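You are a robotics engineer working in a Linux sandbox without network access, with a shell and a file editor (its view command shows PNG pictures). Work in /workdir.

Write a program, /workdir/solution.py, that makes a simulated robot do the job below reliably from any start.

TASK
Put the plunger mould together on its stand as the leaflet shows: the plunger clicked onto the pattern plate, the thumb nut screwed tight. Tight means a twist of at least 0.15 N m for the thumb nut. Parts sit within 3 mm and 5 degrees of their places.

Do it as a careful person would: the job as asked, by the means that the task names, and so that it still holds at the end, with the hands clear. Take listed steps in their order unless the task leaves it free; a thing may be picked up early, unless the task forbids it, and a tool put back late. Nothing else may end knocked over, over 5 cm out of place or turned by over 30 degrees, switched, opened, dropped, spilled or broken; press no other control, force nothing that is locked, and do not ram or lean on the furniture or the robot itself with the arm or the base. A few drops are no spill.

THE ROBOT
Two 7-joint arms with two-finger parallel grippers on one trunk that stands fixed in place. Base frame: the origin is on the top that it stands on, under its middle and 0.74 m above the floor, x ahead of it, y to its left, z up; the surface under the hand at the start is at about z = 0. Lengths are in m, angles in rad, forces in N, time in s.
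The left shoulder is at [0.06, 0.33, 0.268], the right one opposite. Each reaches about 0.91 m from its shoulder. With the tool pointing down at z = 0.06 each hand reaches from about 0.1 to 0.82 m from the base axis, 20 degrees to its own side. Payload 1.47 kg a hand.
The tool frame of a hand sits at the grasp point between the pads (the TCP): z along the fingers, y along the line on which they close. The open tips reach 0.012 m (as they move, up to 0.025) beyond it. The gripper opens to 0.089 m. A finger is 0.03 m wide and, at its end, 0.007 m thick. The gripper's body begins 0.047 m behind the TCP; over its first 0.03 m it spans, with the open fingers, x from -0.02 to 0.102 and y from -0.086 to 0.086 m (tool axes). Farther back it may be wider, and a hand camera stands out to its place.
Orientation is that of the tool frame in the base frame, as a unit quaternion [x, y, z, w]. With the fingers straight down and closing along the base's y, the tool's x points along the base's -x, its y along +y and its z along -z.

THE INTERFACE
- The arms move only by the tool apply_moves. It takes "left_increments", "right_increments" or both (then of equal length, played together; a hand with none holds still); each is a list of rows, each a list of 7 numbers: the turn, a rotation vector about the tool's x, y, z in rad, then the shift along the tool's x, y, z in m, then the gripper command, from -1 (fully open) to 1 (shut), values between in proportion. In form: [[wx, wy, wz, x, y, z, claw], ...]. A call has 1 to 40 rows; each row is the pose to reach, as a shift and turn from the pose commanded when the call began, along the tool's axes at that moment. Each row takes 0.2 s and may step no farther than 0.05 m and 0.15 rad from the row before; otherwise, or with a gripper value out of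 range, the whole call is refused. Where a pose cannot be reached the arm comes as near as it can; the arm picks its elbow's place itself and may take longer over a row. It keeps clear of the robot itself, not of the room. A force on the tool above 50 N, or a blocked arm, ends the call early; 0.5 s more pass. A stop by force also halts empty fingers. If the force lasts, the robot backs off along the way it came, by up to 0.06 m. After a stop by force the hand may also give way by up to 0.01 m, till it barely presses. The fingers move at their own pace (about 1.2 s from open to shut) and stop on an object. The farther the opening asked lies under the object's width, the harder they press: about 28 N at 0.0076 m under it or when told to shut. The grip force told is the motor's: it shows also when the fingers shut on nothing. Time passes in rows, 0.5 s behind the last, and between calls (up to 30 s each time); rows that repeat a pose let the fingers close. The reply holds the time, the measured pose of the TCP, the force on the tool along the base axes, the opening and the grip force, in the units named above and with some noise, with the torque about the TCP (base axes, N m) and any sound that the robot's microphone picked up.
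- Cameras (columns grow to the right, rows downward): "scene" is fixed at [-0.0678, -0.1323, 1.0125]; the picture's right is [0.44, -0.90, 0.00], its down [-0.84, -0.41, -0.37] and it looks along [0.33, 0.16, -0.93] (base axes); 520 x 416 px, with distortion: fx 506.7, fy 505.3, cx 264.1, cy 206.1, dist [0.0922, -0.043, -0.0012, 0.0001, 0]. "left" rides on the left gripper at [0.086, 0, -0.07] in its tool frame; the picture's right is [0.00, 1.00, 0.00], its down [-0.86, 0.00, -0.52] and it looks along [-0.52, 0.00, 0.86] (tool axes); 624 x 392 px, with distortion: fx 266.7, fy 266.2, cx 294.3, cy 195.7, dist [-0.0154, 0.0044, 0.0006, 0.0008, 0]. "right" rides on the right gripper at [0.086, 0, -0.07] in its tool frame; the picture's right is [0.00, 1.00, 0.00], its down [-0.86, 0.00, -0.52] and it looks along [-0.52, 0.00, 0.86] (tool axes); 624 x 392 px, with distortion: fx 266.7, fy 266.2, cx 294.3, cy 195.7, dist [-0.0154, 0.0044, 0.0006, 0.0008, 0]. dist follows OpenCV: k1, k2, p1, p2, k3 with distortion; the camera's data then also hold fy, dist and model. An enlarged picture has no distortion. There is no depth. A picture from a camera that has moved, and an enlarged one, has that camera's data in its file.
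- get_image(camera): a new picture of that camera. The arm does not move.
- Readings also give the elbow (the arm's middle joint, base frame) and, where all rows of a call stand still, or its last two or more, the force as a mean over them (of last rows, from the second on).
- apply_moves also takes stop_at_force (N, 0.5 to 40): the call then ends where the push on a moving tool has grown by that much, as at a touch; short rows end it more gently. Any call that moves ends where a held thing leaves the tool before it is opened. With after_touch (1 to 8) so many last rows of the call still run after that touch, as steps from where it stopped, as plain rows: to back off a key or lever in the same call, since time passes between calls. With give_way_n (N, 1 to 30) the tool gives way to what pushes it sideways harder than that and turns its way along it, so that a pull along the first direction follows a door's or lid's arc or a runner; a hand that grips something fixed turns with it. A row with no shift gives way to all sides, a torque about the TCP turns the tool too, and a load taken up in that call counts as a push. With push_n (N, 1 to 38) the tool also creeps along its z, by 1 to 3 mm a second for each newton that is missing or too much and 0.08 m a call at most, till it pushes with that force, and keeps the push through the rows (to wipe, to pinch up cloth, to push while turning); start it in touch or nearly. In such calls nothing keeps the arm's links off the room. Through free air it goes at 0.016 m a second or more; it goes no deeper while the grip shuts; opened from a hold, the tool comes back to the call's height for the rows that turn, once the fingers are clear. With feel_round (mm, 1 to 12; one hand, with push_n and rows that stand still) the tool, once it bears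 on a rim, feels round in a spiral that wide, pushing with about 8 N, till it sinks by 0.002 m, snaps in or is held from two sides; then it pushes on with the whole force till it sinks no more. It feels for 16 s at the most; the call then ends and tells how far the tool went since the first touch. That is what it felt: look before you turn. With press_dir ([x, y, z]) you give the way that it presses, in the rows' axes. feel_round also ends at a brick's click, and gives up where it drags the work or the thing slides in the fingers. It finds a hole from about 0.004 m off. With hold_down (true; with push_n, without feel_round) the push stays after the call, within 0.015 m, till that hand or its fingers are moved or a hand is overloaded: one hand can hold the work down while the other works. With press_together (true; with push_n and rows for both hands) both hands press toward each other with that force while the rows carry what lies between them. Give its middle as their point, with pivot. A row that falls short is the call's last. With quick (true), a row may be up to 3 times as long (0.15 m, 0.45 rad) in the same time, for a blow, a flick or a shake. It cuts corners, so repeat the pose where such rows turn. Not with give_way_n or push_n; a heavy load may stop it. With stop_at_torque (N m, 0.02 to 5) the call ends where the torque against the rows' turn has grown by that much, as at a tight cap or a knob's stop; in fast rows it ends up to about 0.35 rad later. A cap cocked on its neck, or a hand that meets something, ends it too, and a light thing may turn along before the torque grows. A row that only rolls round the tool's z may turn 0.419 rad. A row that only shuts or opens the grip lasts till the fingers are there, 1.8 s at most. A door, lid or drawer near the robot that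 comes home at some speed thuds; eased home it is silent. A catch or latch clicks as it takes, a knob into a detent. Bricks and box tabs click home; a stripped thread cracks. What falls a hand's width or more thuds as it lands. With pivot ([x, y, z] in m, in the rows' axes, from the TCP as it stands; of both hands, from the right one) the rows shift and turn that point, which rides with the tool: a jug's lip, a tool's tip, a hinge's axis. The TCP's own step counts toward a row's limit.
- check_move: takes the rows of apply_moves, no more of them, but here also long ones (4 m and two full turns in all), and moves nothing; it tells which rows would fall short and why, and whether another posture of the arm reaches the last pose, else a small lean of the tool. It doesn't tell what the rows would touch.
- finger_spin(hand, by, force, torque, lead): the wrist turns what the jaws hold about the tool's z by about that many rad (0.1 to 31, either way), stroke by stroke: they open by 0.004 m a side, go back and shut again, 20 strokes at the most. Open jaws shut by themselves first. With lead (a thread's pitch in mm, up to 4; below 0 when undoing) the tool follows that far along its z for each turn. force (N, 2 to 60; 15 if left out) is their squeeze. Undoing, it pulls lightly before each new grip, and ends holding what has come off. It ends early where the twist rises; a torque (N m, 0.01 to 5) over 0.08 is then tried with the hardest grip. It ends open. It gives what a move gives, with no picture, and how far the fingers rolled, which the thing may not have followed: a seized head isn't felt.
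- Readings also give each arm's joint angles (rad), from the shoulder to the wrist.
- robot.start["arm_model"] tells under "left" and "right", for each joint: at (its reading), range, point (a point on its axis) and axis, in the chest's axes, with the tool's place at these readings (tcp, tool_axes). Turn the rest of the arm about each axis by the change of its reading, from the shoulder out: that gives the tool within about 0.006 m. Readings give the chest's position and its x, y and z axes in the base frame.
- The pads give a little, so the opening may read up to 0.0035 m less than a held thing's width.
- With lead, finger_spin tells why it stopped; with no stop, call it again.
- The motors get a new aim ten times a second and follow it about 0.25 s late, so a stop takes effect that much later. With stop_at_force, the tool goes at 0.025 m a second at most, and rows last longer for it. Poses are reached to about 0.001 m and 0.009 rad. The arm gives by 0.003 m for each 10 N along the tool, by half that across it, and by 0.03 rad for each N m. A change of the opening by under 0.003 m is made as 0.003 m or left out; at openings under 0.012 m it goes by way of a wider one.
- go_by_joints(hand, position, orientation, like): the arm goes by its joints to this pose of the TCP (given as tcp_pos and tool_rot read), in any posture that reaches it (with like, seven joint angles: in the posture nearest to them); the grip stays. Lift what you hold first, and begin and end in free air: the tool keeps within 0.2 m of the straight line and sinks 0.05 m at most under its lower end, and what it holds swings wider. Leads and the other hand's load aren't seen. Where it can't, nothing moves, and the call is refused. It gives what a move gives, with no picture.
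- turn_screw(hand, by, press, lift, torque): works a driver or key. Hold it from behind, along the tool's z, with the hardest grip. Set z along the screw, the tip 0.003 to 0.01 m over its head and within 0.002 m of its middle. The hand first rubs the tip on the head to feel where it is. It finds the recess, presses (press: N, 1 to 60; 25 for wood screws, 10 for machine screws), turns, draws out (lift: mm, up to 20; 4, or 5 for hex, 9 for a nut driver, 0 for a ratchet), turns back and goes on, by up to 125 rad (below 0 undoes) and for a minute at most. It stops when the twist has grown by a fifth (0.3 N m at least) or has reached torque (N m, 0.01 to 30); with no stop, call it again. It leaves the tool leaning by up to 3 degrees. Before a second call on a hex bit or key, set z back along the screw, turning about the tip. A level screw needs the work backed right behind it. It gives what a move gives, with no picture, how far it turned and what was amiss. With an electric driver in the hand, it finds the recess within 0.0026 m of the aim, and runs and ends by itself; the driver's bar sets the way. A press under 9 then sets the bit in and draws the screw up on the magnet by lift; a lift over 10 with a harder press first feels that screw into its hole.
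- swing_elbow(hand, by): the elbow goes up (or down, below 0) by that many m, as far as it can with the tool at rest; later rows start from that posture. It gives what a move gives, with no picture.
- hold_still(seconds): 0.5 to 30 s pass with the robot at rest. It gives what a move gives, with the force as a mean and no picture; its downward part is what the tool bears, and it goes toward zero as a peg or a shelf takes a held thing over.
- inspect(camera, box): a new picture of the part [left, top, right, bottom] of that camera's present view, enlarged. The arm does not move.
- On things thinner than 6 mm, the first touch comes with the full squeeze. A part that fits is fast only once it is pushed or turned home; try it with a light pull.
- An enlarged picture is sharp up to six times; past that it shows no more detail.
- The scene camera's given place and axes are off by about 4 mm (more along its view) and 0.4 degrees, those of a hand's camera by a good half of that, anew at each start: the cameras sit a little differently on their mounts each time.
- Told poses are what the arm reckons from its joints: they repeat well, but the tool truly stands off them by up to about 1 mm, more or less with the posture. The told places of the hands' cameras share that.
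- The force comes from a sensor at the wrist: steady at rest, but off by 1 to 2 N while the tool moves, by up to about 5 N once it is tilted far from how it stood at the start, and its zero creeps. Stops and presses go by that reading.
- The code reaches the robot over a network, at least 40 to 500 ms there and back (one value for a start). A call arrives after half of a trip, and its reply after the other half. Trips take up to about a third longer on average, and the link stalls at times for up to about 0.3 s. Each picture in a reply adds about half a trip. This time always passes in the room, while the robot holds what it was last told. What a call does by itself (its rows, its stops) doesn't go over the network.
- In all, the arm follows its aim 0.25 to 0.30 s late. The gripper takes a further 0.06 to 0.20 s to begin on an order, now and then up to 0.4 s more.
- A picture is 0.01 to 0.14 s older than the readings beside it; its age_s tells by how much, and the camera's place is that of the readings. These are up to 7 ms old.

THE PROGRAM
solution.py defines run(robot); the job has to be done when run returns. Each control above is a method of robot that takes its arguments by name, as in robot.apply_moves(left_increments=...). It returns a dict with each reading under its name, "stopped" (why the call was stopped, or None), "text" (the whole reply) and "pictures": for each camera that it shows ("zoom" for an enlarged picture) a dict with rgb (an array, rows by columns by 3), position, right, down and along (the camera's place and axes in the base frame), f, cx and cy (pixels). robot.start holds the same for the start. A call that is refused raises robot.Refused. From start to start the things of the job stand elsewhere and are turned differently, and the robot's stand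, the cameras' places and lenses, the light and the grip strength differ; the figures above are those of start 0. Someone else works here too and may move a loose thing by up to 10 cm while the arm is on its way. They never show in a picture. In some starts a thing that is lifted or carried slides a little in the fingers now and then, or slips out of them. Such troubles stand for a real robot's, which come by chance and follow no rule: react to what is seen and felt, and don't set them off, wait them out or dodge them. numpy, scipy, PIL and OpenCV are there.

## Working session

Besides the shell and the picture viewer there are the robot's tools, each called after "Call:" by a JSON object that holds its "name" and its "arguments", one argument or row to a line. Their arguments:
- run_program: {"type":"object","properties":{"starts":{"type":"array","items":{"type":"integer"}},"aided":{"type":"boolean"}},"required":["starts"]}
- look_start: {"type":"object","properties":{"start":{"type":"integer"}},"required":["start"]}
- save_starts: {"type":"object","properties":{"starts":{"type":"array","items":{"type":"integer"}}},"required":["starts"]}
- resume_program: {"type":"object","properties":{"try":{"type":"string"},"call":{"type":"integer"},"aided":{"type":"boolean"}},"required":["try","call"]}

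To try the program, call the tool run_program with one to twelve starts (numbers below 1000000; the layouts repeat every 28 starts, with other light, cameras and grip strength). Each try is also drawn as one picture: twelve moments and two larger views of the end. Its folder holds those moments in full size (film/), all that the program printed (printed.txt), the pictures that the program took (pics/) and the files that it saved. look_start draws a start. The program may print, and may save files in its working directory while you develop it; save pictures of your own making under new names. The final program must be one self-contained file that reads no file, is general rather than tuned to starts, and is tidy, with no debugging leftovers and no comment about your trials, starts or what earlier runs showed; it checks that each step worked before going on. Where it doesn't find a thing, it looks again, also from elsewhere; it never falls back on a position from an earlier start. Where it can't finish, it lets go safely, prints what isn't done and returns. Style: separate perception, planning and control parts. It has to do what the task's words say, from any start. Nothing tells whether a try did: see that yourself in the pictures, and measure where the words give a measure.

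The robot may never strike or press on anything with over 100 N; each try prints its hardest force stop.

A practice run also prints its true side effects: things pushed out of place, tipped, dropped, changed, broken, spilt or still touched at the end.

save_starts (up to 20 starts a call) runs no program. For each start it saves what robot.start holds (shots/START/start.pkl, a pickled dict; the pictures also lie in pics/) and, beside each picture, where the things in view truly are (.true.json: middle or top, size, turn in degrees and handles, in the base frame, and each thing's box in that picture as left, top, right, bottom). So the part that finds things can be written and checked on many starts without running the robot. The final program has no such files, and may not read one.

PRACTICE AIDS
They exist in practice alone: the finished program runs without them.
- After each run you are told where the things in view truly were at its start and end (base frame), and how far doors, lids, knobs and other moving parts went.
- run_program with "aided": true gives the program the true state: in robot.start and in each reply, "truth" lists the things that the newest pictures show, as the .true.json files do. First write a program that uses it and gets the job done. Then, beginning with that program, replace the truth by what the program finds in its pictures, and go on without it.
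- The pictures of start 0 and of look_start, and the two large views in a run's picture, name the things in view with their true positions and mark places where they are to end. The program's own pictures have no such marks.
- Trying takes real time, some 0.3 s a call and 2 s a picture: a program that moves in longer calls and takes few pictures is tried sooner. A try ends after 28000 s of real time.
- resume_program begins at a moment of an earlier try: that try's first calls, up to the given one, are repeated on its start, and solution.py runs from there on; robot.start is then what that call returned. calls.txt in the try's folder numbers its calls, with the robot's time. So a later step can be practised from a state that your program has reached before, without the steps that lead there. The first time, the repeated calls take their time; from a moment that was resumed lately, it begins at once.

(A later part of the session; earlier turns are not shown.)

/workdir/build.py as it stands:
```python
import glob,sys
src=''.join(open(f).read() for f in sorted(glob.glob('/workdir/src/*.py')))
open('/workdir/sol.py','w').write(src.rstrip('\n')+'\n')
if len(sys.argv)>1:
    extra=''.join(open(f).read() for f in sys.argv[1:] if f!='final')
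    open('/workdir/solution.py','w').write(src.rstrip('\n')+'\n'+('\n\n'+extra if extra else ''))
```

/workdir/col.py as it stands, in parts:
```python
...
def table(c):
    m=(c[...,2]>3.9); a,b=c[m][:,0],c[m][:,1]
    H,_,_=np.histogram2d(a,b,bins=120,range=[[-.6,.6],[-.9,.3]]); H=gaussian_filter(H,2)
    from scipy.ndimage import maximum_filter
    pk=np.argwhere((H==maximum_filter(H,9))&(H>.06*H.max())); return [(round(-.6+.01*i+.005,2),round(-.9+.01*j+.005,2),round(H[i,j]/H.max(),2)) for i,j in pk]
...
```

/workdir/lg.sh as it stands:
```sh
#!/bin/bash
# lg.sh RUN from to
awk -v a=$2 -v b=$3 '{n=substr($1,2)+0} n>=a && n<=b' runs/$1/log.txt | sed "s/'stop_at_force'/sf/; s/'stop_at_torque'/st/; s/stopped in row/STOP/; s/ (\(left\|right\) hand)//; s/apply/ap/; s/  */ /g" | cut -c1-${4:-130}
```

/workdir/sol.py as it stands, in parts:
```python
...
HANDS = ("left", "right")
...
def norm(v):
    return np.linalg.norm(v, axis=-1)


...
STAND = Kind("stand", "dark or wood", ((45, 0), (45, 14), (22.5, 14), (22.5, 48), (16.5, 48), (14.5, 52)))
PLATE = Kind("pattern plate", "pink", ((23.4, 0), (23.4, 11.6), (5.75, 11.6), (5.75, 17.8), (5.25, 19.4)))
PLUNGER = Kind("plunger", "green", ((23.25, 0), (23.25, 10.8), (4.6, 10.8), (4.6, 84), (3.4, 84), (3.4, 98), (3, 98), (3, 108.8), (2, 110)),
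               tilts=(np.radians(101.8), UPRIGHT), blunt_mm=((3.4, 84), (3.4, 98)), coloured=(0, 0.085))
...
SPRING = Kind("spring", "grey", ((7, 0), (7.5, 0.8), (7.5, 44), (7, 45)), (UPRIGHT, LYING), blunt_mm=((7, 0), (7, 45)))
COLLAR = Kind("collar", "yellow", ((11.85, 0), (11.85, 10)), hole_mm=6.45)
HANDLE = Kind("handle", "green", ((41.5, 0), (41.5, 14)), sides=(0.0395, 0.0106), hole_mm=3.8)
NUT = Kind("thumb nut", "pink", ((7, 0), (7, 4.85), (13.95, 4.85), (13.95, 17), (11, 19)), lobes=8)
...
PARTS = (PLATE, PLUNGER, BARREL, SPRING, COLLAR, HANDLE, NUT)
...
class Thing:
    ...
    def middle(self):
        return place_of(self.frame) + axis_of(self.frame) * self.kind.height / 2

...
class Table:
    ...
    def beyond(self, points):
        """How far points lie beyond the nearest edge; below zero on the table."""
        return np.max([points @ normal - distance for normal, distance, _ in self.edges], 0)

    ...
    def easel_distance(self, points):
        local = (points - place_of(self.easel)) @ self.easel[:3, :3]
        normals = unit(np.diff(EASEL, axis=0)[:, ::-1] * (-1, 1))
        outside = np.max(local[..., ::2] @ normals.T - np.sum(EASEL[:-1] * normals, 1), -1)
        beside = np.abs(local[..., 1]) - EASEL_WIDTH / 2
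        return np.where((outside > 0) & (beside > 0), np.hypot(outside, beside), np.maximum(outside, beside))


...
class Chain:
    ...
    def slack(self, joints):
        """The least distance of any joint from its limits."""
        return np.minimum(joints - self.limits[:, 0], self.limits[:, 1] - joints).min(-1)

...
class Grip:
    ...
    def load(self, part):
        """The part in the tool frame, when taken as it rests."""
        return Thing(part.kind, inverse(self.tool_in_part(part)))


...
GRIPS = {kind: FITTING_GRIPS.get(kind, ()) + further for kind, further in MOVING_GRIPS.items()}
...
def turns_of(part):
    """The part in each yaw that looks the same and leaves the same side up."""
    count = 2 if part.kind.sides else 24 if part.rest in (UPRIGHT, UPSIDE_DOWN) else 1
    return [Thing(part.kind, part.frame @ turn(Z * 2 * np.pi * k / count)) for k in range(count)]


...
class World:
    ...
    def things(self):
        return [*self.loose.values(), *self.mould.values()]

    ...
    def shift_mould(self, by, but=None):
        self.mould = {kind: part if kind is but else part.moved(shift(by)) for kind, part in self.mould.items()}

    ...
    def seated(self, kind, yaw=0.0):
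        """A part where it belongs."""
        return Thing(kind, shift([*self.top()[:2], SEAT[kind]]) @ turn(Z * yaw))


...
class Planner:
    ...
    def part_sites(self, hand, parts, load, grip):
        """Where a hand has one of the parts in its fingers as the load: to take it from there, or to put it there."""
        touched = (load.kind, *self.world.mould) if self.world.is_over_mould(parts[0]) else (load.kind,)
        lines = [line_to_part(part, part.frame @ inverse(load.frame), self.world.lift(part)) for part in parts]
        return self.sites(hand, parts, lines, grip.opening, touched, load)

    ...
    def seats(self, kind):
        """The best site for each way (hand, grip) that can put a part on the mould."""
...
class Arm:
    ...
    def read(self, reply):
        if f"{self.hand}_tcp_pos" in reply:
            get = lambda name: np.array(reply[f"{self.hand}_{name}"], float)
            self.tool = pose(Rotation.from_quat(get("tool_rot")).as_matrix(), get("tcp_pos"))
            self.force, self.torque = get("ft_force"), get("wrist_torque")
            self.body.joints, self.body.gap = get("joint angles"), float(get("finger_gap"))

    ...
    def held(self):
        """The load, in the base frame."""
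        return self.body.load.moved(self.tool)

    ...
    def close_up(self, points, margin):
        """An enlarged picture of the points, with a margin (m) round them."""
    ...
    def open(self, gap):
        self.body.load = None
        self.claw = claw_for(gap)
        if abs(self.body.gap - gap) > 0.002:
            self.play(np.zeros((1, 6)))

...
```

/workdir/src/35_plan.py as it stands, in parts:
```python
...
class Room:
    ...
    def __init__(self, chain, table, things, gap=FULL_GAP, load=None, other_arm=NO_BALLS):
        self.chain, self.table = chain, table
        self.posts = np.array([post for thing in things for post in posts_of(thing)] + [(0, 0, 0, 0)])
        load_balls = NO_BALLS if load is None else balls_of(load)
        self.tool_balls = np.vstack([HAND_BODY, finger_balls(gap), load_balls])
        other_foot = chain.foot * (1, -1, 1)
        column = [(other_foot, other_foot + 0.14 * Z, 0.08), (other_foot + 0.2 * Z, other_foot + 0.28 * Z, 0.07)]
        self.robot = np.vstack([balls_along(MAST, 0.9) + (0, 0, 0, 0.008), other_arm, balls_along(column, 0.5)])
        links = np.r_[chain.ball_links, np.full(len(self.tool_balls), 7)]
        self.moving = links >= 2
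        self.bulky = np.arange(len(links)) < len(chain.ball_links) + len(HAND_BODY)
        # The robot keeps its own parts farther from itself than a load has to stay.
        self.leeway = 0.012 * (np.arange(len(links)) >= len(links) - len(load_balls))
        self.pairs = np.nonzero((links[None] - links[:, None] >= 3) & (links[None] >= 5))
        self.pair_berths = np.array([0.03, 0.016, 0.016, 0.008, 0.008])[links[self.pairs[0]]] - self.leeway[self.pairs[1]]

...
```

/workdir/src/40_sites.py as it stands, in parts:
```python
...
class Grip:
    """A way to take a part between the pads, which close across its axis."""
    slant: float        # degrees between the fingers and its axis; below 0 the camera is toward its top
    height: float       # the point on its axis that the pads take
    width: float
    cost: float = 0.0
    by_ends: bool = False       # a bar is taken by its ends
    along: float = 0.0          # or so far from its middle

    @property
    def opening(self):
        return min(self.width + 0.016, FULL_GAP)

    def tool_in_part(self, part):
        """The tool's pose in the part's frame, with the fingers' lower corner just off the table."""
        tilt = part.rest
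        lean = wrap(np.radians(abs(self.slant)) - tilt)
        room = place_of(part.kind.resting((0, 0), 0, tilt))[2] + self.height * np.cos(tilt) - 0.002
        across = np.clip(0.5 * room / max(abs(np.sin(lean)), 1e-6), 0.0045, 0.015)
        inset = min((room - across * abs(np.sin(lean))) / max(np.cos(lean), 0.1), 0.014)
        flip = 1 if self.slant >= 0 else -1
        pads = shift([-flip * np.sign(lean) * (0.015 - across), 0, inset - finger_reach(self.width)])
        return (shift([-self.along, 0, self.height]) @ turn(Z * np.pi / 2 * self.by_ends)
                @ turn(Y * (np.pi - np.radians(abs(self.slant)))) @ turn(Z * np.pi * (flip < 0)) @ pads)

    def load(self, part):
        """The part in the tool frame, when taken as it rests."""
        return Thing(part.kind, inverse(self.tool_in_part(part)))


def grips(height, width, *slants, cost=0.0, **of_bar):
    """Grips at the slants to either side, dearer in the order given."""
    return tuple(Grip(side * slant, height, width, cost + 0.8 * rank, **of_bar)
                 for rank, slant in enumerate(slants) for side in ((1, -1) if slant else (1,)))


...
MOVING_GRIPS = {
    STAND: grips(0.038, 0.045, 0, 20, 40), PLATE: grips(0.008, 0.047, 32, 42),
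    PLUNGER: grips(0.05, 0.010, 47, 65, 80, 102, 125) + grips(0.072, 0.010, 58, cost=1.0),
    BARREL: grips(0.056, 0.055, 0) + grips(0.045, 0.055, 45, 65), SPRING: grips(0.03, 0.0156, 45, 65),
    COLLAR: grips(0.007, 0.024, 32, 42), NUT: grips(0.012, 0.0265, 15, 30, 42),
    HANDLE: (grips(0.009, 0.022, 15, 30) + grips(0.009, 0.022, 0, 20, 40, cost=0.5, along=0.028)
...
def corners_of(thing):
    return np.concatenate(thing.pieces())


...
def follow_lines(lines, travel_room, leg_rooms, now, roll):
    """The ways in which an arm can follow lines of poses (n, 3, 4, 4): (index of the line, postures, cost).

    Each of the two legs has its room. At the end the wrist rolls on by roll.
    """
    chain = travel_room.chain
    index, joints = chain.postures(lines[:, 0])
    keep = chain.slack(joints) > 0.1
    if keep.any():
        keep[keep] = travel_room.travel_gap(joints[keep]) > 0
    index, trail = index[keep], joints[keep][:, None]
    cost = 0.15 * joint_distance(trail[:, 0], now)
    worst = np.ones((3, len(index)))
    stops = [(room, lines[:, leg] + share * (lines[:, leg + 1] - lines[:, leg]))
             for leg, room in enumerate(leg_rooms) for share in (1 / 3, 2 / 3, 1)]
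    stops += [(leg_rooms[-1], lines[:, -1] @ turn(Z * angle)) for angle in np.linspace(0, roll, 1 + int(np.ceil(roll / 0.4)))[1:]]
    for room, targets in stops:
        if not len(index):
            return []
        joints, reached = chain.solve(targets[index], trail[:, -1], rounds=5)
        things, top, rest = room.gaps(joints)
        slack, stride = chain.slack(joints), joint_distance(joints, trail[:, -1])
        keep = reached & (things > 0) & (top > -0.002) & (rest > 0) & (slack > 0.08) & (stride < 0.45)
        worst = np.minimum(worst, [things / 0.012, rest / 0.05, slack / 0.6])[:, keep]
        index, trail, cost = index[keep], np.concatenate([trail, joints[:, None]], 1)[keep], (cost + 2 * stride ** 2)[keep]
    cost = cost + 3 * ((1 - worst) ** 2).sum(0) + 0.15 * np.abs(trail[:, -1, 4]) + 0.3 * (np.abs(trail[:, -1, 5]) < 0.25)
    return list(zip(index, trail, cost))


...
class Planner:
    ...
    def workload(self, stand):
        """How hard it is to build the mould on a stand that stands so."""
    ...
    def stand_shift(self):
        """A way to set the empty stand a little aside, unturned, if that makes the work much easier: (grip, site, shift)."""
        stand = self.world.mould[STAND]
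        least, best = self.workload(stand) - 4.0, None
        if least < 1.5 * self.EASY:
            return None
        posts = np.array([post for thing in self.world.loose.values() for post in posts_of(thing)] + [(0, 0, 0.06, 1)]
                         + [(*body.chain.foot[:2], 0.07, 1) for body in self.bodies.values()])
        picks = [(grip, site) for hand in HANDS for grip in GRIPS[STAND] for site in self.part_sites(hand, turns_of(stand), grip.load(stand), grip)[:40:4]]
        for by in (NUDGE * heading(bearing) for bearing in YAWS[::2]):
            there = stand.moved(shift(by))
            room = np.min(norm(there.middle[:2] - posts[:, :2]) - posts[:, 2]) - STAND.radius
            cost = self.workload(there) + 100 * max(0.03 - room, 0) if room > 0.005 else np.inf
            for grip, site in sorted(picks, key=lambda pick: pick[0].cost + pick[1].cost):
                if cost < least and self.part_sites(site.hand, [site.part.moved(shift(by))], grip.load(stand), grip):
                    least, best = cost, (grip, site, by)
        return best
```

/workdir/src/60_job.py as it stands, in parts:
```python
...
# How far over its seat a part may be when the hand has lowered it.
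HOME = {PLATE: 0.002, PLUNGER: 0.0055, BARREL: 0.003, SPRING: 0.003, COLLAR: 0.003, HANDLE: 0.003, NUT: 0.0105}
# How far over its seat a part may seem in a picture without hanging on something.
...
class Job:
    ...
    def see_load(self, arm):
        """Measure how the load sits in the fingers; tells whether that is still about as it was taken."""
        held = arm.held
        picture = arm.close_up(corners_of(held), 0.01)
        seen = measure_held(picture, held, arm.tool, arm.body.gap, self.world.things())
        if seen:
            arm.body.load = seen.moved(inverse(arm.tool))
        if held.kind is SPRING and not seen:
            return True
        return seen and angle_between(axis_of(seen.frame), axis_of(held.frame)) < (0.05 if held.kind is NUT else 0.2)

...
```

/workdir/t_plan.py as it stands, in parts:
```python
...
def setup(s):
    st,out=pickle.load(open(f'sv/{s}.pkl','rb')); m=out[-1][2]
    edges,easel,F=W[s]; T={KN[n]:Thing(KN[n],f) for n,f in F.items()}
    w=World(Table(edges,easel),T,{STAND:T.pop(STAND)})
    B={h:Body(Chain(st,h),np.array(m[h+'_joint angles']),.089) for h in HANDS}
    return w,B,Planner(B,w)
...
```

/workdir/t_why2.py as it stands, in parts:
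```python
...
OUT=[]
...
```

View /workdir/v/a.png

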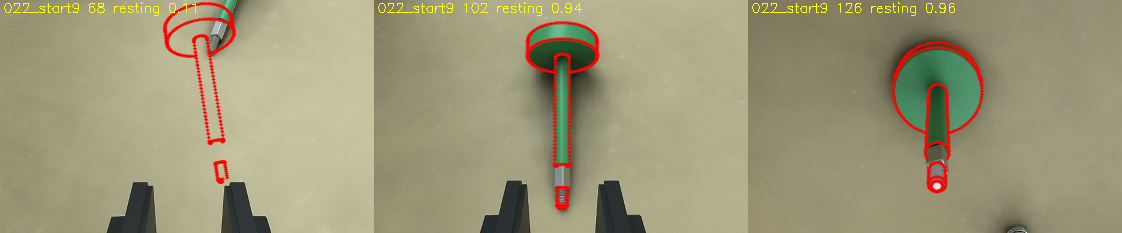

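```bash
cd /workdir && export OMP_NUM_THREADS=1 OPENBLAS_NUM_THREADS=1 && python - <<'EOF'
def sub(p,a,b):
    s=open(p).read(); assert a in s,(p,a); open(p,'w').write(s.replace(a,b))
sub('src/35_plan.py','other_foot + 0.14 * Z, 0.08)','other_foot + 0.14 * Z, 0.086)')
sub('src/35_plan.py','np.array([0.03, 0.016,','np.array([0.037, 0.016,')
sub('src/40_sites.py',"along: float = 0.0          # or so far from its middle","along: float = 0.0          # how far the pads stay back from its middle")
sub('src/40_sites.py',"STAND: grips(0.038, 0.045, 0, 20, 40), PLATE: grips(0.008, 0.047, 32, 42),","STAND: grips(0.038, 0.045, 0, 20, 40),\n    PLATE: grips(0.008, 0.047, 32, 42) + grips(0.008, 0.047, 25, cost=2.0, along=0.007),")
sub('src/40_sites.py',"COLLAR: grips(0.007, 0.024, 32, 42), NUT: grips(0.012, 0.0265, 15, 30, 42),","COLLAR: grips(0.007, 0.024, 32, 42) + grips(0.007, 0.024, 25, cost=2.0, along=0.006),\n    NUT: grips(0.012, 0.0265, 15, 30, 42) + grips(0.012, 0.0265, 32, cost=2.0, along=0.009),")
sub('src/60_job.py','''        held = arm.held
        picture = arm.close_up(corners_of(held), 0.01)''','''        held = arm.held
        if held.kind is SPRING:     # its turns look all alike, and it has room to spare on the rod
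            return True
        picture = arm.close_up(corners_of(held), 0.01)''')
sub('src/60_job.py','''        if held.kind is SPRING and not seen:
            return True
''','')
sub('src/60_job.py','SPRING: 0.003, COLLAR','SPRING: 0.012, COLLAR')
EOF
python build.py hooks.py; (timeout 560 python t_plan.py 3 2 10 18 8 > o1.txt 2>&1 &  timeout 560 python t_plan.py 21 19 22 5 4 > o2.txt 2>&1; wait); cat o1.txt o2.txt | sed 's/([0-9.,;w/]*)//g'
```

```text
3: platL0 plunL47 >L0 barrR30 spriL30 >R0 collL0 handR0 nutL32 >R0 holdL75d 50s
2:* platR30 >R25 >R0 plunR47 >R0 barrR30 spriL0 collL0 handL0 nutL0 holdL75d 44s
10: platR22 plunL58 >R0 barrR30 spriR0 collL12 handR0 nutR0 holdR75d 29s
18: platR12 plunR80 >R58 >R0 barrL30 spriL0 collL0 handR0 nutL32 >L0 holdL75d 32s
8: platL0 plunL47 >L0 barrL30 spriR0 collR22 handL15 >L0 nutR30 >L0 holdL75d 33s
21: STANDr20[ 0.035 -0.02   0.   ] platL22 plunL-102 >L47 >L0 barrR30 spriL15 collL22 handL0 nutR15 >L0 holdR75d 84s
19: platR12 plunL47 >R0 barrR30 spriR30 collR0 handR0 nutR0 holdL75d 28s
22: platL12 plunL58 >L0 barrL30 spriR15 collL0 handR-40 >L0 nutL0 holdL75d 34s
5: platL0 plunL102 >L47 >L0 barrL30 spriL30 collL0 handR0 nutL-15 >L0 holdR75d 35s
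4: platL22 plunL47 >L0 barrL30 spriL15 collL0 handL-20 >L0 nutR0 holdL75d 29s
```

```bash
cd /workdir && grep -v "go_by\| apply " runs/022_start21/log.txt | head -30 | cut -c1-140; cat > t_st.py <<'EOF'
from t_why2 import *
s=21
w,B,P=setup(s); st=w.mould[STAND]
print(st.middle,[(t.kind.name,(t.middle-st.middle)[:2].round(3)) for t in w.things() if 0<norm((t.middle-st.middle)[:2])<.2],w.table.beyond(st.middle),w.table.easel_distance(st.middle[None]))
for h in HANDS:
    for g in GRIPS[STAND]:
        S=P.part_sites(h,turns_of(st),g.load(st),g); print(h,g.slant,len(S),[round(x.cost,1) for x in S[:3]],sorted({int(np.degrees(x.part.yaw)) for x in S}))
EOF
python t_st.py
```

```text
[18 24] STOCK peg block: err 9 true [230.  90.  14.] tilt 0;
[18 24] workload [218.6 364.8  26. ] 14.4
[18 24] workload [258.6 364.8  26. ] 8.4
[18 24] workload [253.3 384.8  26. ] 8.7
[18 24] workload [184.  384.8  26. ] inf
[18 24] workload [178.6 364.8  26. ] inf
[18 24] workload [184.  344.8  26. ] inf
[18 24] workload [198.6 330.1  26. ] 21.1
[18 24] workload [218.6 324.8  26. ] 11.3
[18 24] workload [238.6 330.1  26. ] 10.0
[18 24] workload [253.3 344.8  26. ] 8.8
[18 24] PLAN pattern plate left 22 1.1 1.5 final
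[23 62] resting pattern plate share 0.98 moved [-0.8 -2.3  0.2] tilt 0.1 err [ 0.7  1.2 -0.1] truetilt 0
[23 62] colour pattern plate 0.99
[32 75] held pattern plate share 0.82 moved [-1.  -0.3 -0.8] tilt 0.3 err [0.9 0.3 0. ] truetilt 0
[33 75] mould stand share 0.85 moved [-1.7 -3.9 -0. ] err [0.9 0.8 0. ]
[40 85] height pattern plate share 0.96 moved [ 0.9  0.4 -0.4] tilt 0.2 err [ 0.8  0.2 -0.7] truetilt 0
[40 85] colour pattern plate 0.99
[40 85] TROUBLE no hand can bring the plunger to the mould
[63 120] STOCK peg block: err 9 true [230.  90.  14.] tilt 0;
[63 120] TROUBLE no hand can bring the plunger to the mould
[92 164] STOCK plunger: err 8 true [ 68. 549.  14.] tilt 102; peg block: err 8 true [230.  90.  14.] tilt 0;
[92 164] TROUBLE no hand can bring the plunger to the mould
[116 204] STOCK peg block: err 9 true [230.  90.  14.] tilt 0;
[116 204] TROUBLE no hand can bring the plunger to the mould
[139 236] STOCK plunger: err 7 true [ 68. 549.  14.] tilt 102; peg block: err 8 true [230.  90.  14.] tilt 0;
[139 236] TROUBLE no hand can bring the plunger to the mould
[161 271] STOCK peg block: err 9 true [230.  90.  14.] tilt 0;
[161 271] TROUBLE no hand can bring the plunger to the mould
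[188 311] STOCK peg block: err 8 true [230.  90.  14.] tilt 0;
[0.219 0.366 0.026] [('pattern plate', array([0.012, 0.094])), ('thumb nut', array([ 0.042, -0.103])), ('spring', array([ 0.098, -0.011]))] -0.38219498295123167 [0.188]
left 0 0 [] []
left 20 48 [np.float64(1.8), np.float64(1.8), np.float64(1.9)] [-165, -150, -135, -120, 119, 135, 150, 165, 180]
left -20 19 [np.float64(3.3), np.float64(3.5), np.float64(3.5)] [-135, -120, -105, 135, 150, 165]
left 40 84 [np.float64(2.1), np.float64(2.1), np.float64(2.1)] [-165, -150, -135, -120, -105, -90, -75, 135, 150]
left -40 64 [np.float64(0.9), np.float64(0.9), np.float64(1.0)] [-150, -135, -120, -105, -90, -75, 105, 119, 135]
right 0 0 [] []
right 20 24 [np.float64(0.7), np.float64(0.7), np.float64(0.9)] [89, 105, 119, 135, 150]
right -20 29 [np.float64(0.9), np.float64(0.9), np.float64(1.1)] [89, 105, 119, 135, 150]
right 40 26 [np.float64(1.9), np.float64(1.9), np.float64(1.9)] [135, 150]
right -40 34 [np.float64(0.5), np.float64(0.5), np.float64(0.6)] [105, 119, 135]
```

Call:
{"name": "look_start", "arguments": {
  "start": 21
}}

```text
t: 0.0
left_tcp_pos: [0.0683, 0.7306, 0.2711]
left_tool_rot: [-0.001, 1.0, 0.001, -0.001]
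left_ft_force: [0.0, 0.0, 0.0]
left_wrist_torque: [0.0, 0.0, 0.0]
left_finger_gap: 0.0887
left_grip_force: 0.0
left_joint angles: [-1.482, -0.258, -0.061, 2.183, -0.017, 1.211, 1.609]
left_elbow: [0.0551, 0.3061, 0.5652]
right_tcp_pos: [0.4577, 0.0672, 0.2609]
right_tool_rot: [0.0, 1.0, 0.0, 0.0]
right_ft_force: [0.0, 0.0, 0.0]
right_wrist_torque: [0.0, 0.0, 0.0]
right_finger_gap: 0.0887
right_grip_force: 0.1
right_joint angles: [0.719, 0.298, 0.077, 1.567, -0.024, 1.278, -2.34]
right_elbow: [0.16, -0.2371, 0.533]
chest position: [-0.0, 0.0001, 0.2681]
chest axes: [[1.0, 0.0, 0.0], [0.0, 1.0, 0.0], [0.0, 0.0, 1.0]]
pictures: runs/023_start21/pics/000_scene.png, runs/023_start21/pics/000_right.png, runs/023_start21/pics/000_left.png
```

View /workdir/runs/023_start21/pics/000_scene.png

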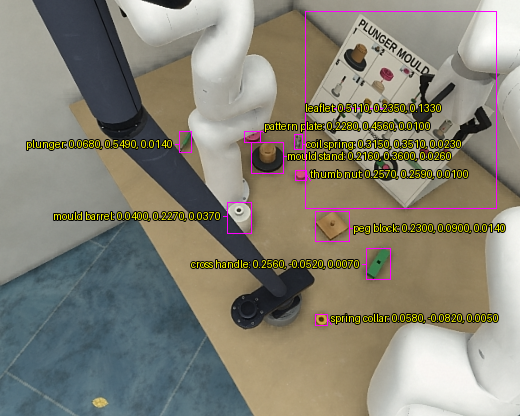

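```bash
cd /workdir && export OMP_NUM_THREADS=1 OPENBLAS_NUM_THREADS=1 && cat > t_st.py <<'EOF'
from t_why2 import *
import t_why2
def seatwhy(s,xy,kinds):
    w,B,P=setup(s); st=w.mould[STAND]; w.shift_mould(np.r_[xy-st.middle[:2],0])
    w.loose={k:t for k,t in w.loose.items() if k not in PARTS}
    keep=sol.follow_lines
    for k in PARTS:
        if k in kinds:
            S=P.seats(k); OUT.clear(); sol.follow_lines=trace; P.seats(k); sol.follow_lines=keep
            print(k.name,{(h[0],g.slant):round(float(v.cost),1) for (h,g),v in S.items()},[(b[0],round(b[1]*1000),b[2][-28:]) for b in OUT])
        w.mould[k]=w.seated(k)
seatwhy(21,np.array([.216,.360]),(PLUNGER,HANDLE,NUT))
EOF
python t_st.py
```

```text
plunger {} [(6, 0, "07404986317112713), 'slack')"), (2, -15, ".0223458197260174), 'slack')")]
handle {('l', 0): 3.3} [(99, 0, 'ok'), (2, -18, "24839555827898794), 'slack')")]
thumb nut {('l', 0): 2.8} [(99, 0, 'ok'), (1, -10, "16787476818741306), 'slack')")]
```

```bash
cd /workdir && export OMP_NUM_THREADS=1 OPENBLAS_NUM_THREADS=1 && cat > ed.py <<'EOF'
def sub(p,a,b):
    p='src/'+p; s=open(p).read(); assert s.count(a)==1,(p,a,s.count(a)); open(p,'w').write(s.replace(a,b))
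EOF
python - <<'EOF'
from ed import sub
sub('40_sites.py','keep = chain.slack(joints) > 0.1\n','keep = chain.slack(joints) > 0.06\n')
sub('40_sites.py','(slack > 0.08)','(slack > 0.02)')
sub('40_sites.py','''    cost = cost + 3 * ((1 - worst) ** 2).sum(0) + 0.15''','''    cost = cost + 3 * ((1 - worst) ** 2).sum(0) + 3 * (worst[2] < 0.16) + 0.15''')
sub('40_sites.py','self.workload(stand) - 4.0','self.workload(stand) - 2.0')
sub('40_sites.py','if least < 1.5 * self.EASY:','if least < 1.8 * self.EASY:')
sub('40_sites.py','100 * max(0.03 - room, 0)','60 * max(0.03 - room, 0)')
EOF
python build.py hooks.py; python t_st.py; grep -h "^\[.*workload" runs/022_start*/log.txt | head -30 | cut -c1-70 | tr '\n' ';'; ./lg.sh 022_start6 385 420 140 | tail -32
```

```text
plunger {('l', 0): 6.7} [(6, 0, "07404986317112713), 'slack')"), (2, -15, ".0223458197260174), 'slack')")]
handle {('l', 0): 3.3} [(99, 0, 'ok'), (2, -18, "24839555827898794), 'slack')")]
thumb nut {('l', 0): 2.8} [(99, 0, 'ok'), (1, -10, "16787476818741306), 'slack')")]
[18 24] workload [218.6 364.8  26. ] 14.4;[18 24] workload [258.6 364.8  26. ] 8.4;[18 24] workload [253.3 384.8  26. ] 8.7;[18 24] workload [184.  384.8  26. ] inf;[18 24] workload [178.6 364.8  26. ] inf;[18 24] workload [184.  344.8  26. ] inf;[18 24] workload [198.6 330.1  26. ] 21.1;[18 24] workload [218.6 324.8  26. ] 11.3;[18 24] workload [238.6 330.1  26. ] 10.0;[18 24] workload [253.3 344.8  26. ] 8.8;[18 22] workload [95.4 64.5 26. ] 7.5;[19 24] workload [393.7 278.2  26. ] 2.9;[18 25] workload [175.8 275.7  26. ] inf;[18 25] workload [215.8 275.7  26. ] 7.1;[18 25] workload [210.5 295.7  26. ] 9.8;[18 25] workload [195.8 310.3  26. ] 17.4;[18 25] workload [155.8 241.   26. ] inf;[18 25] workload [175.8 235.7  26. ] 10.1;[18 25] workload [195.8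 241.   26. ] 6.9;[18 25] workload [210.5 255.7  26. ] 6.1;[385 718] l ap 1 p [395.4 277.3 185.3] F [ 2.9 -0.6 -0.7] T [ 8. 2. 18.] g 26.3
[386 719] l ap 1 p [396.3 276.8 185.4] F [ 1.9 -1.2 -0.5] T [12. 5. 15.] g 26.3
[387 720] l ap 1 p [395.9 276.8 185.4] F [ 2.5 -1.1 -0.6] T [ 5. 4. 24.] g 26.3
[388 721] l ap 1 p [396.1 276.7 185.4] F [ 1.9 -1.4 -0.5] T [ 8. 3. 28.] g 26.3
[389 722] l ap 5 p [395.8 277. 185.4] F [ 1.7 -0.5 -0.3] T [ 8. 5. -14.] g 26.3
[390 724] l ap 1 p [395.6 277.2 185.3] F [ 0.2 -0.5 -0.7] T [ 8. 4. -1.] g 41.4
[391 725] l ap 2 p [395.3 277.3 216.1] F [ 0.6 -0.2 -0.8] T [ 5. 10. -1.] g 41.4
[392 727] r ap 1 p [358. 253. 145.] F [ 0.7 0.3 -0.8] T [-5. -2. -5.] g 40.0
[393 728] r ap 2 p [332.8 236.8 146. ] F [ 0.7 0.4 -0.4] T [-8. 3. -7.] g 40.0
[394 729] r ap 2 p [305.6 216.1 159.6] F [ 0.9 0.6 -0.7] T [-7. 2. -7.] g 40.0
[396 731] mould collar share 0.92 moved [0.2 1.5 0. ] err [0.5 1.6 0. ]
[396 731] mould stand share 0.00 NONE
[396 731] mould collar share 0.92 moved [0.1 0.1 0. ] err [0.6 1.6 0. ]
[397 731] height thumb nut share 0.78 moved [-1.4 0.5 -0.8] tilt 0.4 err [-1.1 0.6 -0.3] truetilt 0
[398 735] l go_by 0 p [381.3 349.3 303.4] F [ 0.2 -0.5 -0.4] T [7. 3. 0.] g 41.4 dq 0.00
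[399 737] l go_by 0 p [353.4 379.1 360.1] F [ 0.4 -0.3 -0.7] T [ 6. 6. -1.] g 41.4 dq 0.01
[400 739] l ap 1 p [353.4 379. 359.9] F [ 0.4 -0.6 -0.9] T [10. 6. -1.] g 88.8
[401 740] r go_by 0 p [414.7 154.6 236.6] F [ 1.1 0.2 -0.2] T [ -7. 6. -11.] g 40.0 dq 0.02
[402 742] r go_by 0 p [456.4 75.1 273.6] F [ 1.2 -0.3 -0.4] T [-2. 7. -9.] g 40.0 dq 0.02
[403 744] r go_by 0 p [436.4 37.8 299.8] F [ 0.8 -0.5 -0.2] T [ 5. 10. -4.] g 40.0 dq 0.05
[404 745] r go_by 0 p [387.4 53.9 360.4] F [ 0.4 -0.3 -0.2] T [4. 4. 1.] g 40.0 dq 0.09
[405 747] r ap 1 p [387.5 53.9 360.4] F [ 0.1 -0.3 -0.1] T [3. 1. 1.] g 88.8
```

```bash
cd /workdir && ls runs/022_start6 runs/022_start6/pics | head -30 | tr '\n' ' '; ./lg.sh 022_start6 372 385 140; python - <<'EOF'
import pickle
R=pickle.load(open('runs/022_start6/rec.pkl','rb'))
for r in R[-8:]:
    T=r['truth']; print(r['n'],r['fn'],[(k[:8],T[k]['yaw'],round(T[k]['centre'][2]*1000,1)) for k in ('plunger','cross handle','thumb nut','pattern plate') if k in T])
print(R[-1]['truth']['thumb nut'])
EOF
```

```text
runs/022_start6: calls.txt film film.png log.txt pics printed.txt rec.pkl solution.py  runs/022_start6/pics: 000_left.json 000_left.png 000_right.json 000_right.png 000_scene.json 000_scene.png 004_left.json 004_left.png 007_left.json 007_left.png 009_left.json 009_left.png 013_left.json 013_left.png 015_right.json 015_right.png 018_right.json 018_right.png 020_right.json [372 705] l ap 1 p [396. 277.2 185.7] F [ 1.9 0.5 -0.4] T [17. 3. 12.] g 26.3
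[373 706] l ap 1 p [395.8 276.9 185.6] F [ 2.7 1.4 -0.5] T [ 9. 4. 14.] g 26.3
[374 707] l ap 1 p [396.1 277.2 185.5] F [ 1.8 0.4 -0.6] T [12. 5. 15.] g 26.3
[375 708] l ap 1 p [395.7 277.1 185.5] F [ 2.4 1. -0.8] T [10. 4. 15.] g 26.3
[376 709] l ap 1 p [395.8 277.1 185.5] F [ 2.3 0.9 -0.7] T [13. 2. 17.] g 26.3
[377 710] l ap 1 p [396. 277.2 185.5] F [ 1.7 0.1 -0.4] T [10. 6. 16.] g 26.3
[378 711] l ap 1 p [395.8 277.6 185.5] F [ 1.6 -0.1 -0.3] T [10. 4. 14.] g 26.3
[379 712] l ap 1 p [396. 277. 185.5] F [ 2.3 0.8 -0.4] T [12. -2. 18.] g 26.3
[380 713] l ap 1 p [395.6 277.6 185.5] F [ 2.4 -1.2 -0.6] T [11. 2. 15.] g 26.3
[381 714] l ap 1 p [396. 277.4 185.4] F [ 2.2 -1.4 -0.5] T [11. 4. 17.] g 26.3
[382 715] l ap 1 p [395.7 277.1 185.5] F [ 2.7 -0.2 -0.6] T [11. 4. 15.] g 26.3
[383 716] l ap 1 p [396.1 277.2 185.4] F [ 2. -0.6 -0.2] T [ 9. 6. 16.] g 26.3
[384 717] l ap 1 p [395.4 277.1 185.4] F [ 2.8 -0.6 -0.7] T [10. 4. 17.] g 26.3
[385 718] l ap 1 p [395.4 277.3 185.3] F [ 2.9 -0.6 -0.7] T [ 8. 2. 18.] g 26.3
273 measure_mould [('plunger', 31.0, 115.0), ('cross ha', 34.0, 151.0), ('thumb nu', 58.0, 173.0), ('pattern ', 106.0, 58.0)]
273 measure_mould [('plunger', 31.0, 115.0), ('cross ha', 34.0, 151.0), ('thumb nu', 58.0, 173.0), ('pattern ', 106.0, 58.0)]
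273 measure_mould [('plunger', 31.0, 115.0), ('cross ha', 34.0, 151.0), ('thumb nu', 58.0, 173.0), ('pattern ', 106.0, 58.0)]
279 measure_mould [('plunger', 31.0, 115.0), ('cross ha', 33.0, 151.0), ('thumb nu', 58.0, 173.0), ('pattern ', 106.0, 58.0)]
396 measure_mould [('plunger', 26.0, 115.0), ('cross ha', 33.0, 151.0), ('thumb nu', -64.0, 167.0), ('pattern ', 101.0, 58.0)]
396 measure_mould [('plunger', 26.0, 115.0), ('cross ha', 33.0, 151.0), ('thumb nu', -64.0, 167.0), ('pattern ', 101.0, 58.0)]
396 measure_mould [('plunger', 26.0, 115.0), ('cross ha', 33.0, 151.0), ('thumb nu', -64.0, 167.0), ('pattern ', 101.0, 58.0)]
397 measure_height [('plunger', 26.0, 115.0), ('cross ha', 33.0, 151.0), ('thumb nu', -64.0, 167.0), ('pattern ', 101.0, 58.0)]
{'name': 'thumb nut', 'centre': [0.395, 0.277, 0.167], 'size': [0.027, 0.027, 0.019], 'yaw': -64.0, 'tilt': 0, 'foot_top_z': [0.158, 0.177]}
```

```bash
cd /workdir && ./lg.sh 022_start6 352 371 120 | cut -c1-110; sed -n '386,390p' runs/022_start6/calls.txt | cut -c1-120; cat > solution.py <<'EOF'
import numpy as np
def run(robot):
    def st(tag,r):
        T={t['name']:t for t in robot.get_image(camera='right')['truth']}
        y=[T[k]['yaw'] if k in T else None for k in ('plunger','cross handle','thumb nut')]
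        print(tag,round(r['left_wrist_torque'][2],2),*[None if v is None else int(v) for v in y],end=' | ')
    st('0',robot.hold_still(seconds=0.5))
    for s,n in ((-1,12),(1,16)):
        for i in range(n):
            st(s*(i+1),robot.apply_moves(left_increments=[[0,0,s*0.03,0,0,0,1]]))
        print()
EOF
```

```text
[352 674] l ap 12 {st: 0.2} p [395.2 277. 186. ] F [-0.3 0. -0.3] T [9. 8. 6.] g 27.4
[353 677] l ap 13 p [396.1 277.4 186. ] F [ 0.3 -0.7 -0.5] T [11. 6. -1.] g 42.2
[354 679] l ap 1 p [395.7 277.5 185.9] F [-0.7 -0.3 -0.5] T [10. 12. 0.] g 27.4
[355 685] l ap 12 {st: 0.2} p [395.6 277.1 185.6] F [ 0.3 -0.8 -0.4] T [10. 9. 13.] g 27.4
[356 689] l ap 13 p [395.7 276.9 185.7] F [ 0.4 -0.5 -0.5] T [ 8. 7. -1.] g 42.2
[357 690] l ap 1 p [395.5 277.1 185.7] F [-0.6 -0.2 -0.2] T [10. 9. 1.] g 27.4
[358 692] l ap 12 {st: 0.2} p [395.3 277.1 185.7] F [ 0.1 0.2 -0.5] T [ 13. 2. -13.] g 27.4 STOP 5: the torque
[359 693] l ap 1 p [395.4 277.1 185.6] F [ 0.3 -0.7 -0.6] T [10. 6. 14.] g 27.4
[360 694] l ap 1 p [395.4 277.1 185.6] F [ 0.6 -1. -0.5] T [10. 8. 13.] g 27.4
[361 695] l ap 1 p [395.5 277. 185.6] F [ 0.3 -0.8 -0.5] T [ 8. 4. 13.] g 27.4
[362 696] l ap 1 p [395.5 277.1 185.6] F [ 0.2 -1. -0.6] T [10. 4. 13.] g 27.4
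[363 697] l ap 1 p [395.6 277.1 185.6] F [ 0.4 -1. -0.6] T [10. 4. 16.] g 27.4
[364 698] l ap 1 p [395.7 277.2 185.6] F [ 0.6 -0.1 -0.5] T [ 8. 3. 12.] g 27.4
[365 698] l ap 1 p [395.8 277.2 185.6] F [ 0.7 -0.2 -0.6] T [ 9. 4. 13.] g 26.6
[366 700] l ap 1 p [396. 277.3 185.6] F [ 1. -0.1 -0.6] T [14. 5. 13.] g 26.6
[367 700] l ap 1 p [395.6 277. 185.7] F [ 2.1 0.8 -0.5] T [17. 1. 12.] g 26.6
[368 702] l ap 1 p [396. 277.4 185.7] F [ 1.8 0.3 -0.6] T [13. 5. 12.] g 26.6
[369 702] l ap 1 p [395.7 277.4 185.6] F [ 2.5 1. -0.5] T [18. 5. 10.] g 26.6
[370 703] l ap 1 p [395.9 277.5 185.6] F [ 2.7 1.1 -0.6] T [11. 2. 10.] g 26.6
[371 704] l ap 1 p [395.8 277.4 185.6] F [ 2.9 1.5 -0.6] T [13. -2. 10.] g 26.3
386 718.8 s apply_moves
387 719.8 s apply_moves
388 720.7 s apply_moves
389 722.5 s apply_moves
390 724.3 s apply_moves
```

Call:
{"name": "resume_program", "arguments": {
  "try": "022_start6",
  "call": 388,
  "aided": true
}}

```text
start 6: the program ran to its end; ended at 758 s after 58 calls; force stops 0; side effects: pm handle is still touched; pm knob is still touched; picture: runs/024_start6/film.png
truly, at the start (base frame, m): mould stand middle [0.394, 0.277, 0.026], turned 135.0 degrees; pattern plate middle [0.262, 0.194, 0.01], turned -164.0 degrees; mould barrel middle [0.55, 0.399, 0.037], turned 16.0 degrees; coil spring middle [0.18, 0.046, 0.023], turned -44.0 degrees; spring collar middle [0.231, 0.271, 0.005], turned -77.0 degrees; cross handle middle [0.113, 0.108, 0.007], turned -158.0 degrees; plunger middle [0.403, 0.448, 0.014], turned 81.0 degrees; thumb nut middle [0.218, 0.362, 0.01], turned 11.0 degrees; leaflet middle [0.534, 0.007, 0.133], turned -149.0 degrees; peg block middle [0.226, 0.113, 0.014], turned -135.0 degrees
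truly, at the end (base frame, m): mould stand middle [0.394, 0.277, 0.026], turned 135.0 degrees; pattern plate middle [0.395, 0.278, 0.058], turned 98.0 degrees; mould barrel middle [0.395, 0.278, 0.051], turned -76.0 degrees; coil spring middle [0.395, 0.278, 0.111], turned -105.0 degrees; spring collar middle [0.395, 0.277, 0.138], turned -112.0 degrees; cross handle middle [0.395, 0.277, 0.151], turned 33.0 degrees; plunger middle [0.395, 0.277, 0.115], turned 23.0 degrees; thumb nut middle [0.395, 0.277, 0.167], turned -75.0 degrees; peg block middle [0.226, 0.113, 0.014], turned -135.0 degrees; leaflet middle [0.534, 0.007, 0.133], turned -149.0 degrees
0 0.17 24 33 -73 | -1 -0.15 25 33 -72 | -2 -0.12 25 33 -71 | -3 -0.14 26 33 -69 | -4 -0.12 26 33 -67 | -5 -0.14 26 33 -66 | -6 -0.17 26 33 -64 | -7 -0.13 27 33 -62 | -8 -0.16 27 33 -61 | -9 -0.15 27 33 -59 | -10 -0.15 27 33 -57 | -11 -0.12 27 33 -56 | -12 -0.19 28 33 -54 | 
1 0.15 27 33 -55 | 2 0.16 27 33 -57 | 3 0.14 27 33 -58 | 4 0.17 27 33 -60 | 5 0.24 27 33 -62 | 6 0.15 27 33 -64 | 7 0.15 27 33 -65 | 8 0.17 27 33 -67 | 9 0.16 27 33 -69 | 10 0.18 27 33 -70 | 11 0.3 26 33 -71 | 12 0.33 25 33 -72 | 13 0.41 25 33 -73 | 14 0.43 24 33 -73 | 15 0.4 23 33 -74 | 16 0.36 23 33 -75 |
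```

```bash
cd /workdir && cat > solution.py <<'EOF'
import numpy as np
def run(robot):
    def yaws():
        T={t['name']:t for t in robot.get_image(camera='right')['truth']}
        return [int(T[k]['yaw']) for k in ('plunger','cross handle','thumb nut')],[round(T[k]['foot_top_z'][0]*1000) for k in ('plunger','cross handle','thumb nut','spring collar') if k in T]
    def mv(a,c=1): return robot.apply_moves(left_increments=[[0,0,x,0,0,0,c] for x in a])
    for s,n in ((-1,4),(1,5)):
        for k in range(n):
            q=[round(mv([s*0.1])['left_wrist_torque'][2]*100) for i in range(15)]
            y=yaws()
            mv([0],0.05)
            z=0
            if not(s<0 and k==n-1): z=mv(np.linspace(0,-s*1.5,13)[1:],0.05)['left_wrist_torque'][2]
            mv([0])
            print(s,*q,y,'zero',round(z*100))
EOF
```

```text
(no output)
```

Call:
{"name": "resume_program", "arguments": {
  "try": "022_start6",
  "call": 388,
  "aided": true
}}

```text
start 6: the program ran to its end; ended at 906 s after 170 calls; force stops 0; side effects: pm handle is still touched; pm knob is still touched; picture: runs/025_start6/film.png
truly, at the start (base frame, m): mould stand middle [0.394, 0.277, 0.026], turned 135.0 degrees; pattern plate middle [0.262, 0.194, 0.01], turned -164.0 degrees; mould barrel middle [0.55, 0.399, 0.037], turned 16.0 degrees; coil spring middle [0.18, 0.046, 0.023], turned -44.0 degrees; spring collar middle [0.231, 0.271, 0.005], turned -77.0 degrees; cross handle middle [0.113, 0.108, 0.007], turned -158.0 degrees; plunger middle [0.403, 0.448, 0.014], turned 81.0 degrees; thumb nut middle [0.218, 0.362, 0.01], turned 11.0 degrees; leaflet middle [0.534, 0.007, 0.133], turned -149.0 degrees; peg block middle [0.226, 0.113, 0.014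], turned -135.0 degrees
truly, at the end (base frame, m): mould stand middle [0.394, 0.277, 0.026], turned 135.0 degrees; mould barrel middle [0.395, 0.277, 0.051], turned -76.0 degrees; coil spring middle [0.395, 0.278, 0.111], turned -105.0 degrees; spring collar middle [0.395, 0.277, 0.138], turned -112.0 degrees; cross handle middle [0.395, 0.277, 0.151], turned 33.0 degrees; plunger middle [0.395, 0.277, 0.115], turned 24.0 degrees; thumb nut middle [0.395, 0.277, 0.167], turned -73.0 degrees; peg block middle [0.226, 0.113, 0.014], turned -135.0 degrees; leaflet middle [0.534, 0.007, 0.133], turned -149.0 degrees
-1 -14 -13 -13 -15 -12 -11 -12 -15 -13 -11 -11 -12 -10 -12 -14 ([28, 33, 11], [60, 144, 158, 133]) zero -2
-1 -10 -8 -11 -9 -7 -8 -9 -7 -6 -7 -7 -6 -5 -4 -6 ([29, 33, 98], [60, 144, 158, 133]) zero -1
-1 -5 -5 -4 -5 -4 -2 -4 -3 -4 -4 -2 -1 -1 -2 -2 ([31, 33, -176], [60, 144, 158, 133]) zero -1
-1 -2 -1 -2 -2 -2 -2 -3 -2 -3 -2 -3 -2 -3 -3 -2 ([40, 33, -90], [60, 144, 158, 133]) zero 0
1 0 1 1 0 1 2 0 1 0 1 1 2 1 0 0 ([26, 33, -176], [60, 144, 158, 133]) zero -2
1 1 1 0 3 2 3 3 3 0 0 7 6 6 6 6 ([26, 33, 98], [61, 144, 158, 133]) zero -2
1 6 6 7 7 6 9 8 12 7 10 9 9 13 8 14 ([25, 33, 14], [60, 144, 158, 133]) zero -1
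1 15 12 11 13 13 15 13 15 16 16 21 17 19 19 19 ([25, 33, -71], [60, 144, 157, 133]) zero -1
1 28 21 14 22 40 32 28 13 13 35 35 24 24 5 27 ([23, 33, -74], [60, 144, 157, 133]) zero 0
```

```bash
cd /workdir && cat > solution.py <<'EOF'
import numpy as np
from scipy.spatial.transform import Rotation as R
def run(robot):
    S={'r':robot.start}
    def yaws(tag):
        T={t['name']:t for t in robot.get_image(camera='right')['truth']}; r=S['r']
        print(tag,[int(T[k]['yaw']) for k in ('plunger','cross handle','thumb nut','mould stand') if k in T],'Fz',round(r['left_ft_force'][2]),'Tl',round(r['left_wrist_torque'][2]*100),'Fr',np.round(r['right_ft_force']),end=' | ')
    def mv(**k): S['r']=robot.apply_moves(**k)
    def swing(a):
        r=S['r']; Q=R.from_quat(r['right_tool_rot']).as_matrix(); c=np.array(r['left_tcp_pos']); p=np.array(r['right_tcp_pos'])
        rows=[]
        for x in np.linspace(0,a,4)[1:]:
            d=R.from_rotvec([0,0,x]).apply(p-c)+c-p
            rows.append([*map(float,Q.T@[0,0,x]),*map(float,Q.T@d),1])
        mv(right_increments=rows)
    yaws('0')
    mv(left_increments=[[0,0,0,0,0,0,1]]*5,push_n=25); yaws('press'); print()
    for i in range(4): swing(-0.05); yaws('sw')
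    print()
    for i in range(4): mv(left_increments=[[0,0,0.03,0,0,0,1]]); yaws('on')
    print()
    mv(left_increments=[[0,0,0,0,0,-0.006,1]]); yaws('ease')
    mv(left_increments=[[0,0,0,0,0,0,0]]); yaws('open')
    mv(right_increments=[[0,0,0,0,0,0,0.1]]); yaws('open')
    robot.hold_still(seconds=10); yaws('later')
EOF
```

```text
(no output)
```

Call:
{"name": "resume_program", "arguments": {
  "try": "022_start6",
  "call": 388,
  "aided": true
}}

```text
start 6: the program ran to its end; ended at 752 s after 27 calls; force stops 0; side effects: none; picture: runs/026_start6/film.png
truly, at the start (base frame, m): mould stand middle [0.394, 0.277, 0.026], turned 135.0 degrees; pattern plate middle [0.262, 0.194, 0.01], turned -164.0 degrees; mould barrel middle [0.55, 0.399, 0.037], turned 16.0 degrees; coil spring middle [0.18, 0.046, 0.023], turned -44.0 degrees; spring collar middle [0.231, 0.271, 0.005], turned -77.0 degrees; cross handle middle [0.113, 0.108, 0.007], turned -158.0 degrees; plunger middle [0.403, 0.448, 0.014], turned 81.0 degrees; thumb nut middle [0.218, 0.362, 0.01], turned 11.0 degrees; leaflet middle [0.534, 0.007, 0.133], turned -149.0 degrees; peg block middle [0.226, 0.113, 0.014], turned -135.0 degrees
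truly, at the end (base frame, m): mould stand middle [0.394, 0.277, 0.026], turned 135.0 degrees; mould barrel middle [0.395, 0.278, 0.051], turned -77.0 degrees; coil spring middle [0.396, 0.278, 0.111], turned -106.0 degrees; spring collar middle [0.395, 0.278, 0.138], turned -113.0 degrees; cross handle middle [0.395, 0.278, 0.151], turned 22.0 degrees; plunger middle [0.395, 0.278, 0.115], turned 14.0 degrees; thumb nut middle [0.395, 0.278, 0.167], turned -83.0 degrees; peg block middle [0.226, 0.113, 0.014], turned -135.0 degrees; leaflet middle [0.534, 0.007, 0.133], turned -149.0 degrees
0 [25, 33, -73, 135] Fz 0 Tl 28 Fr [-1.  1. -1.] | press [24, 33, -73, 135] Fz 24 Tl 8 Fr [ 3.  0. -0.] | 
sw [23, 32, -74, 135] Fz 24 Tl -46 Fr [ 4. -1.  0.] | sw [22, 30, -76, 135] Fz 24 Tl -63 Fr [ 3. -3.  0.] | sw [20, 28, -77, 135] Fz 24 Tl -72 Fr [ 4. -4.  1.] | sw [18, 27, -79, 135] Fz 23 Tl -84 Fr [ 4. -5.  2.] | 
on [17, 26, -80, 135] Fz 24 Tl -41 Fr [ 3. -4.  1.] | on [15, 24, -82, 135] Fz 24 Tl -27 Fr [ 3. -2.  1.] | on [14, 23, -83, 135] Fz 23 Tl -1 Fr [ 3. -1.  0.] | on [13, 22, -84, 135] Fz 23 Tl 32 Fr [ 2.  0. -1.] | 
ease [13, 22, -84, 135] Fz 12 Tl 17 Fr [ 2.  0. -0.] | open [14, 22, -84, 135] Fz -1 Tl -1 Fr [ 1.  0. -0.] | open [14, 22, -83, 135] Fz -1 Tl -1 Fr [ 1.  0. -1.] | later [14, 22, -83, 135] Fz -1 Tl -1 Fr [ 1.  0. -1.] |
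```

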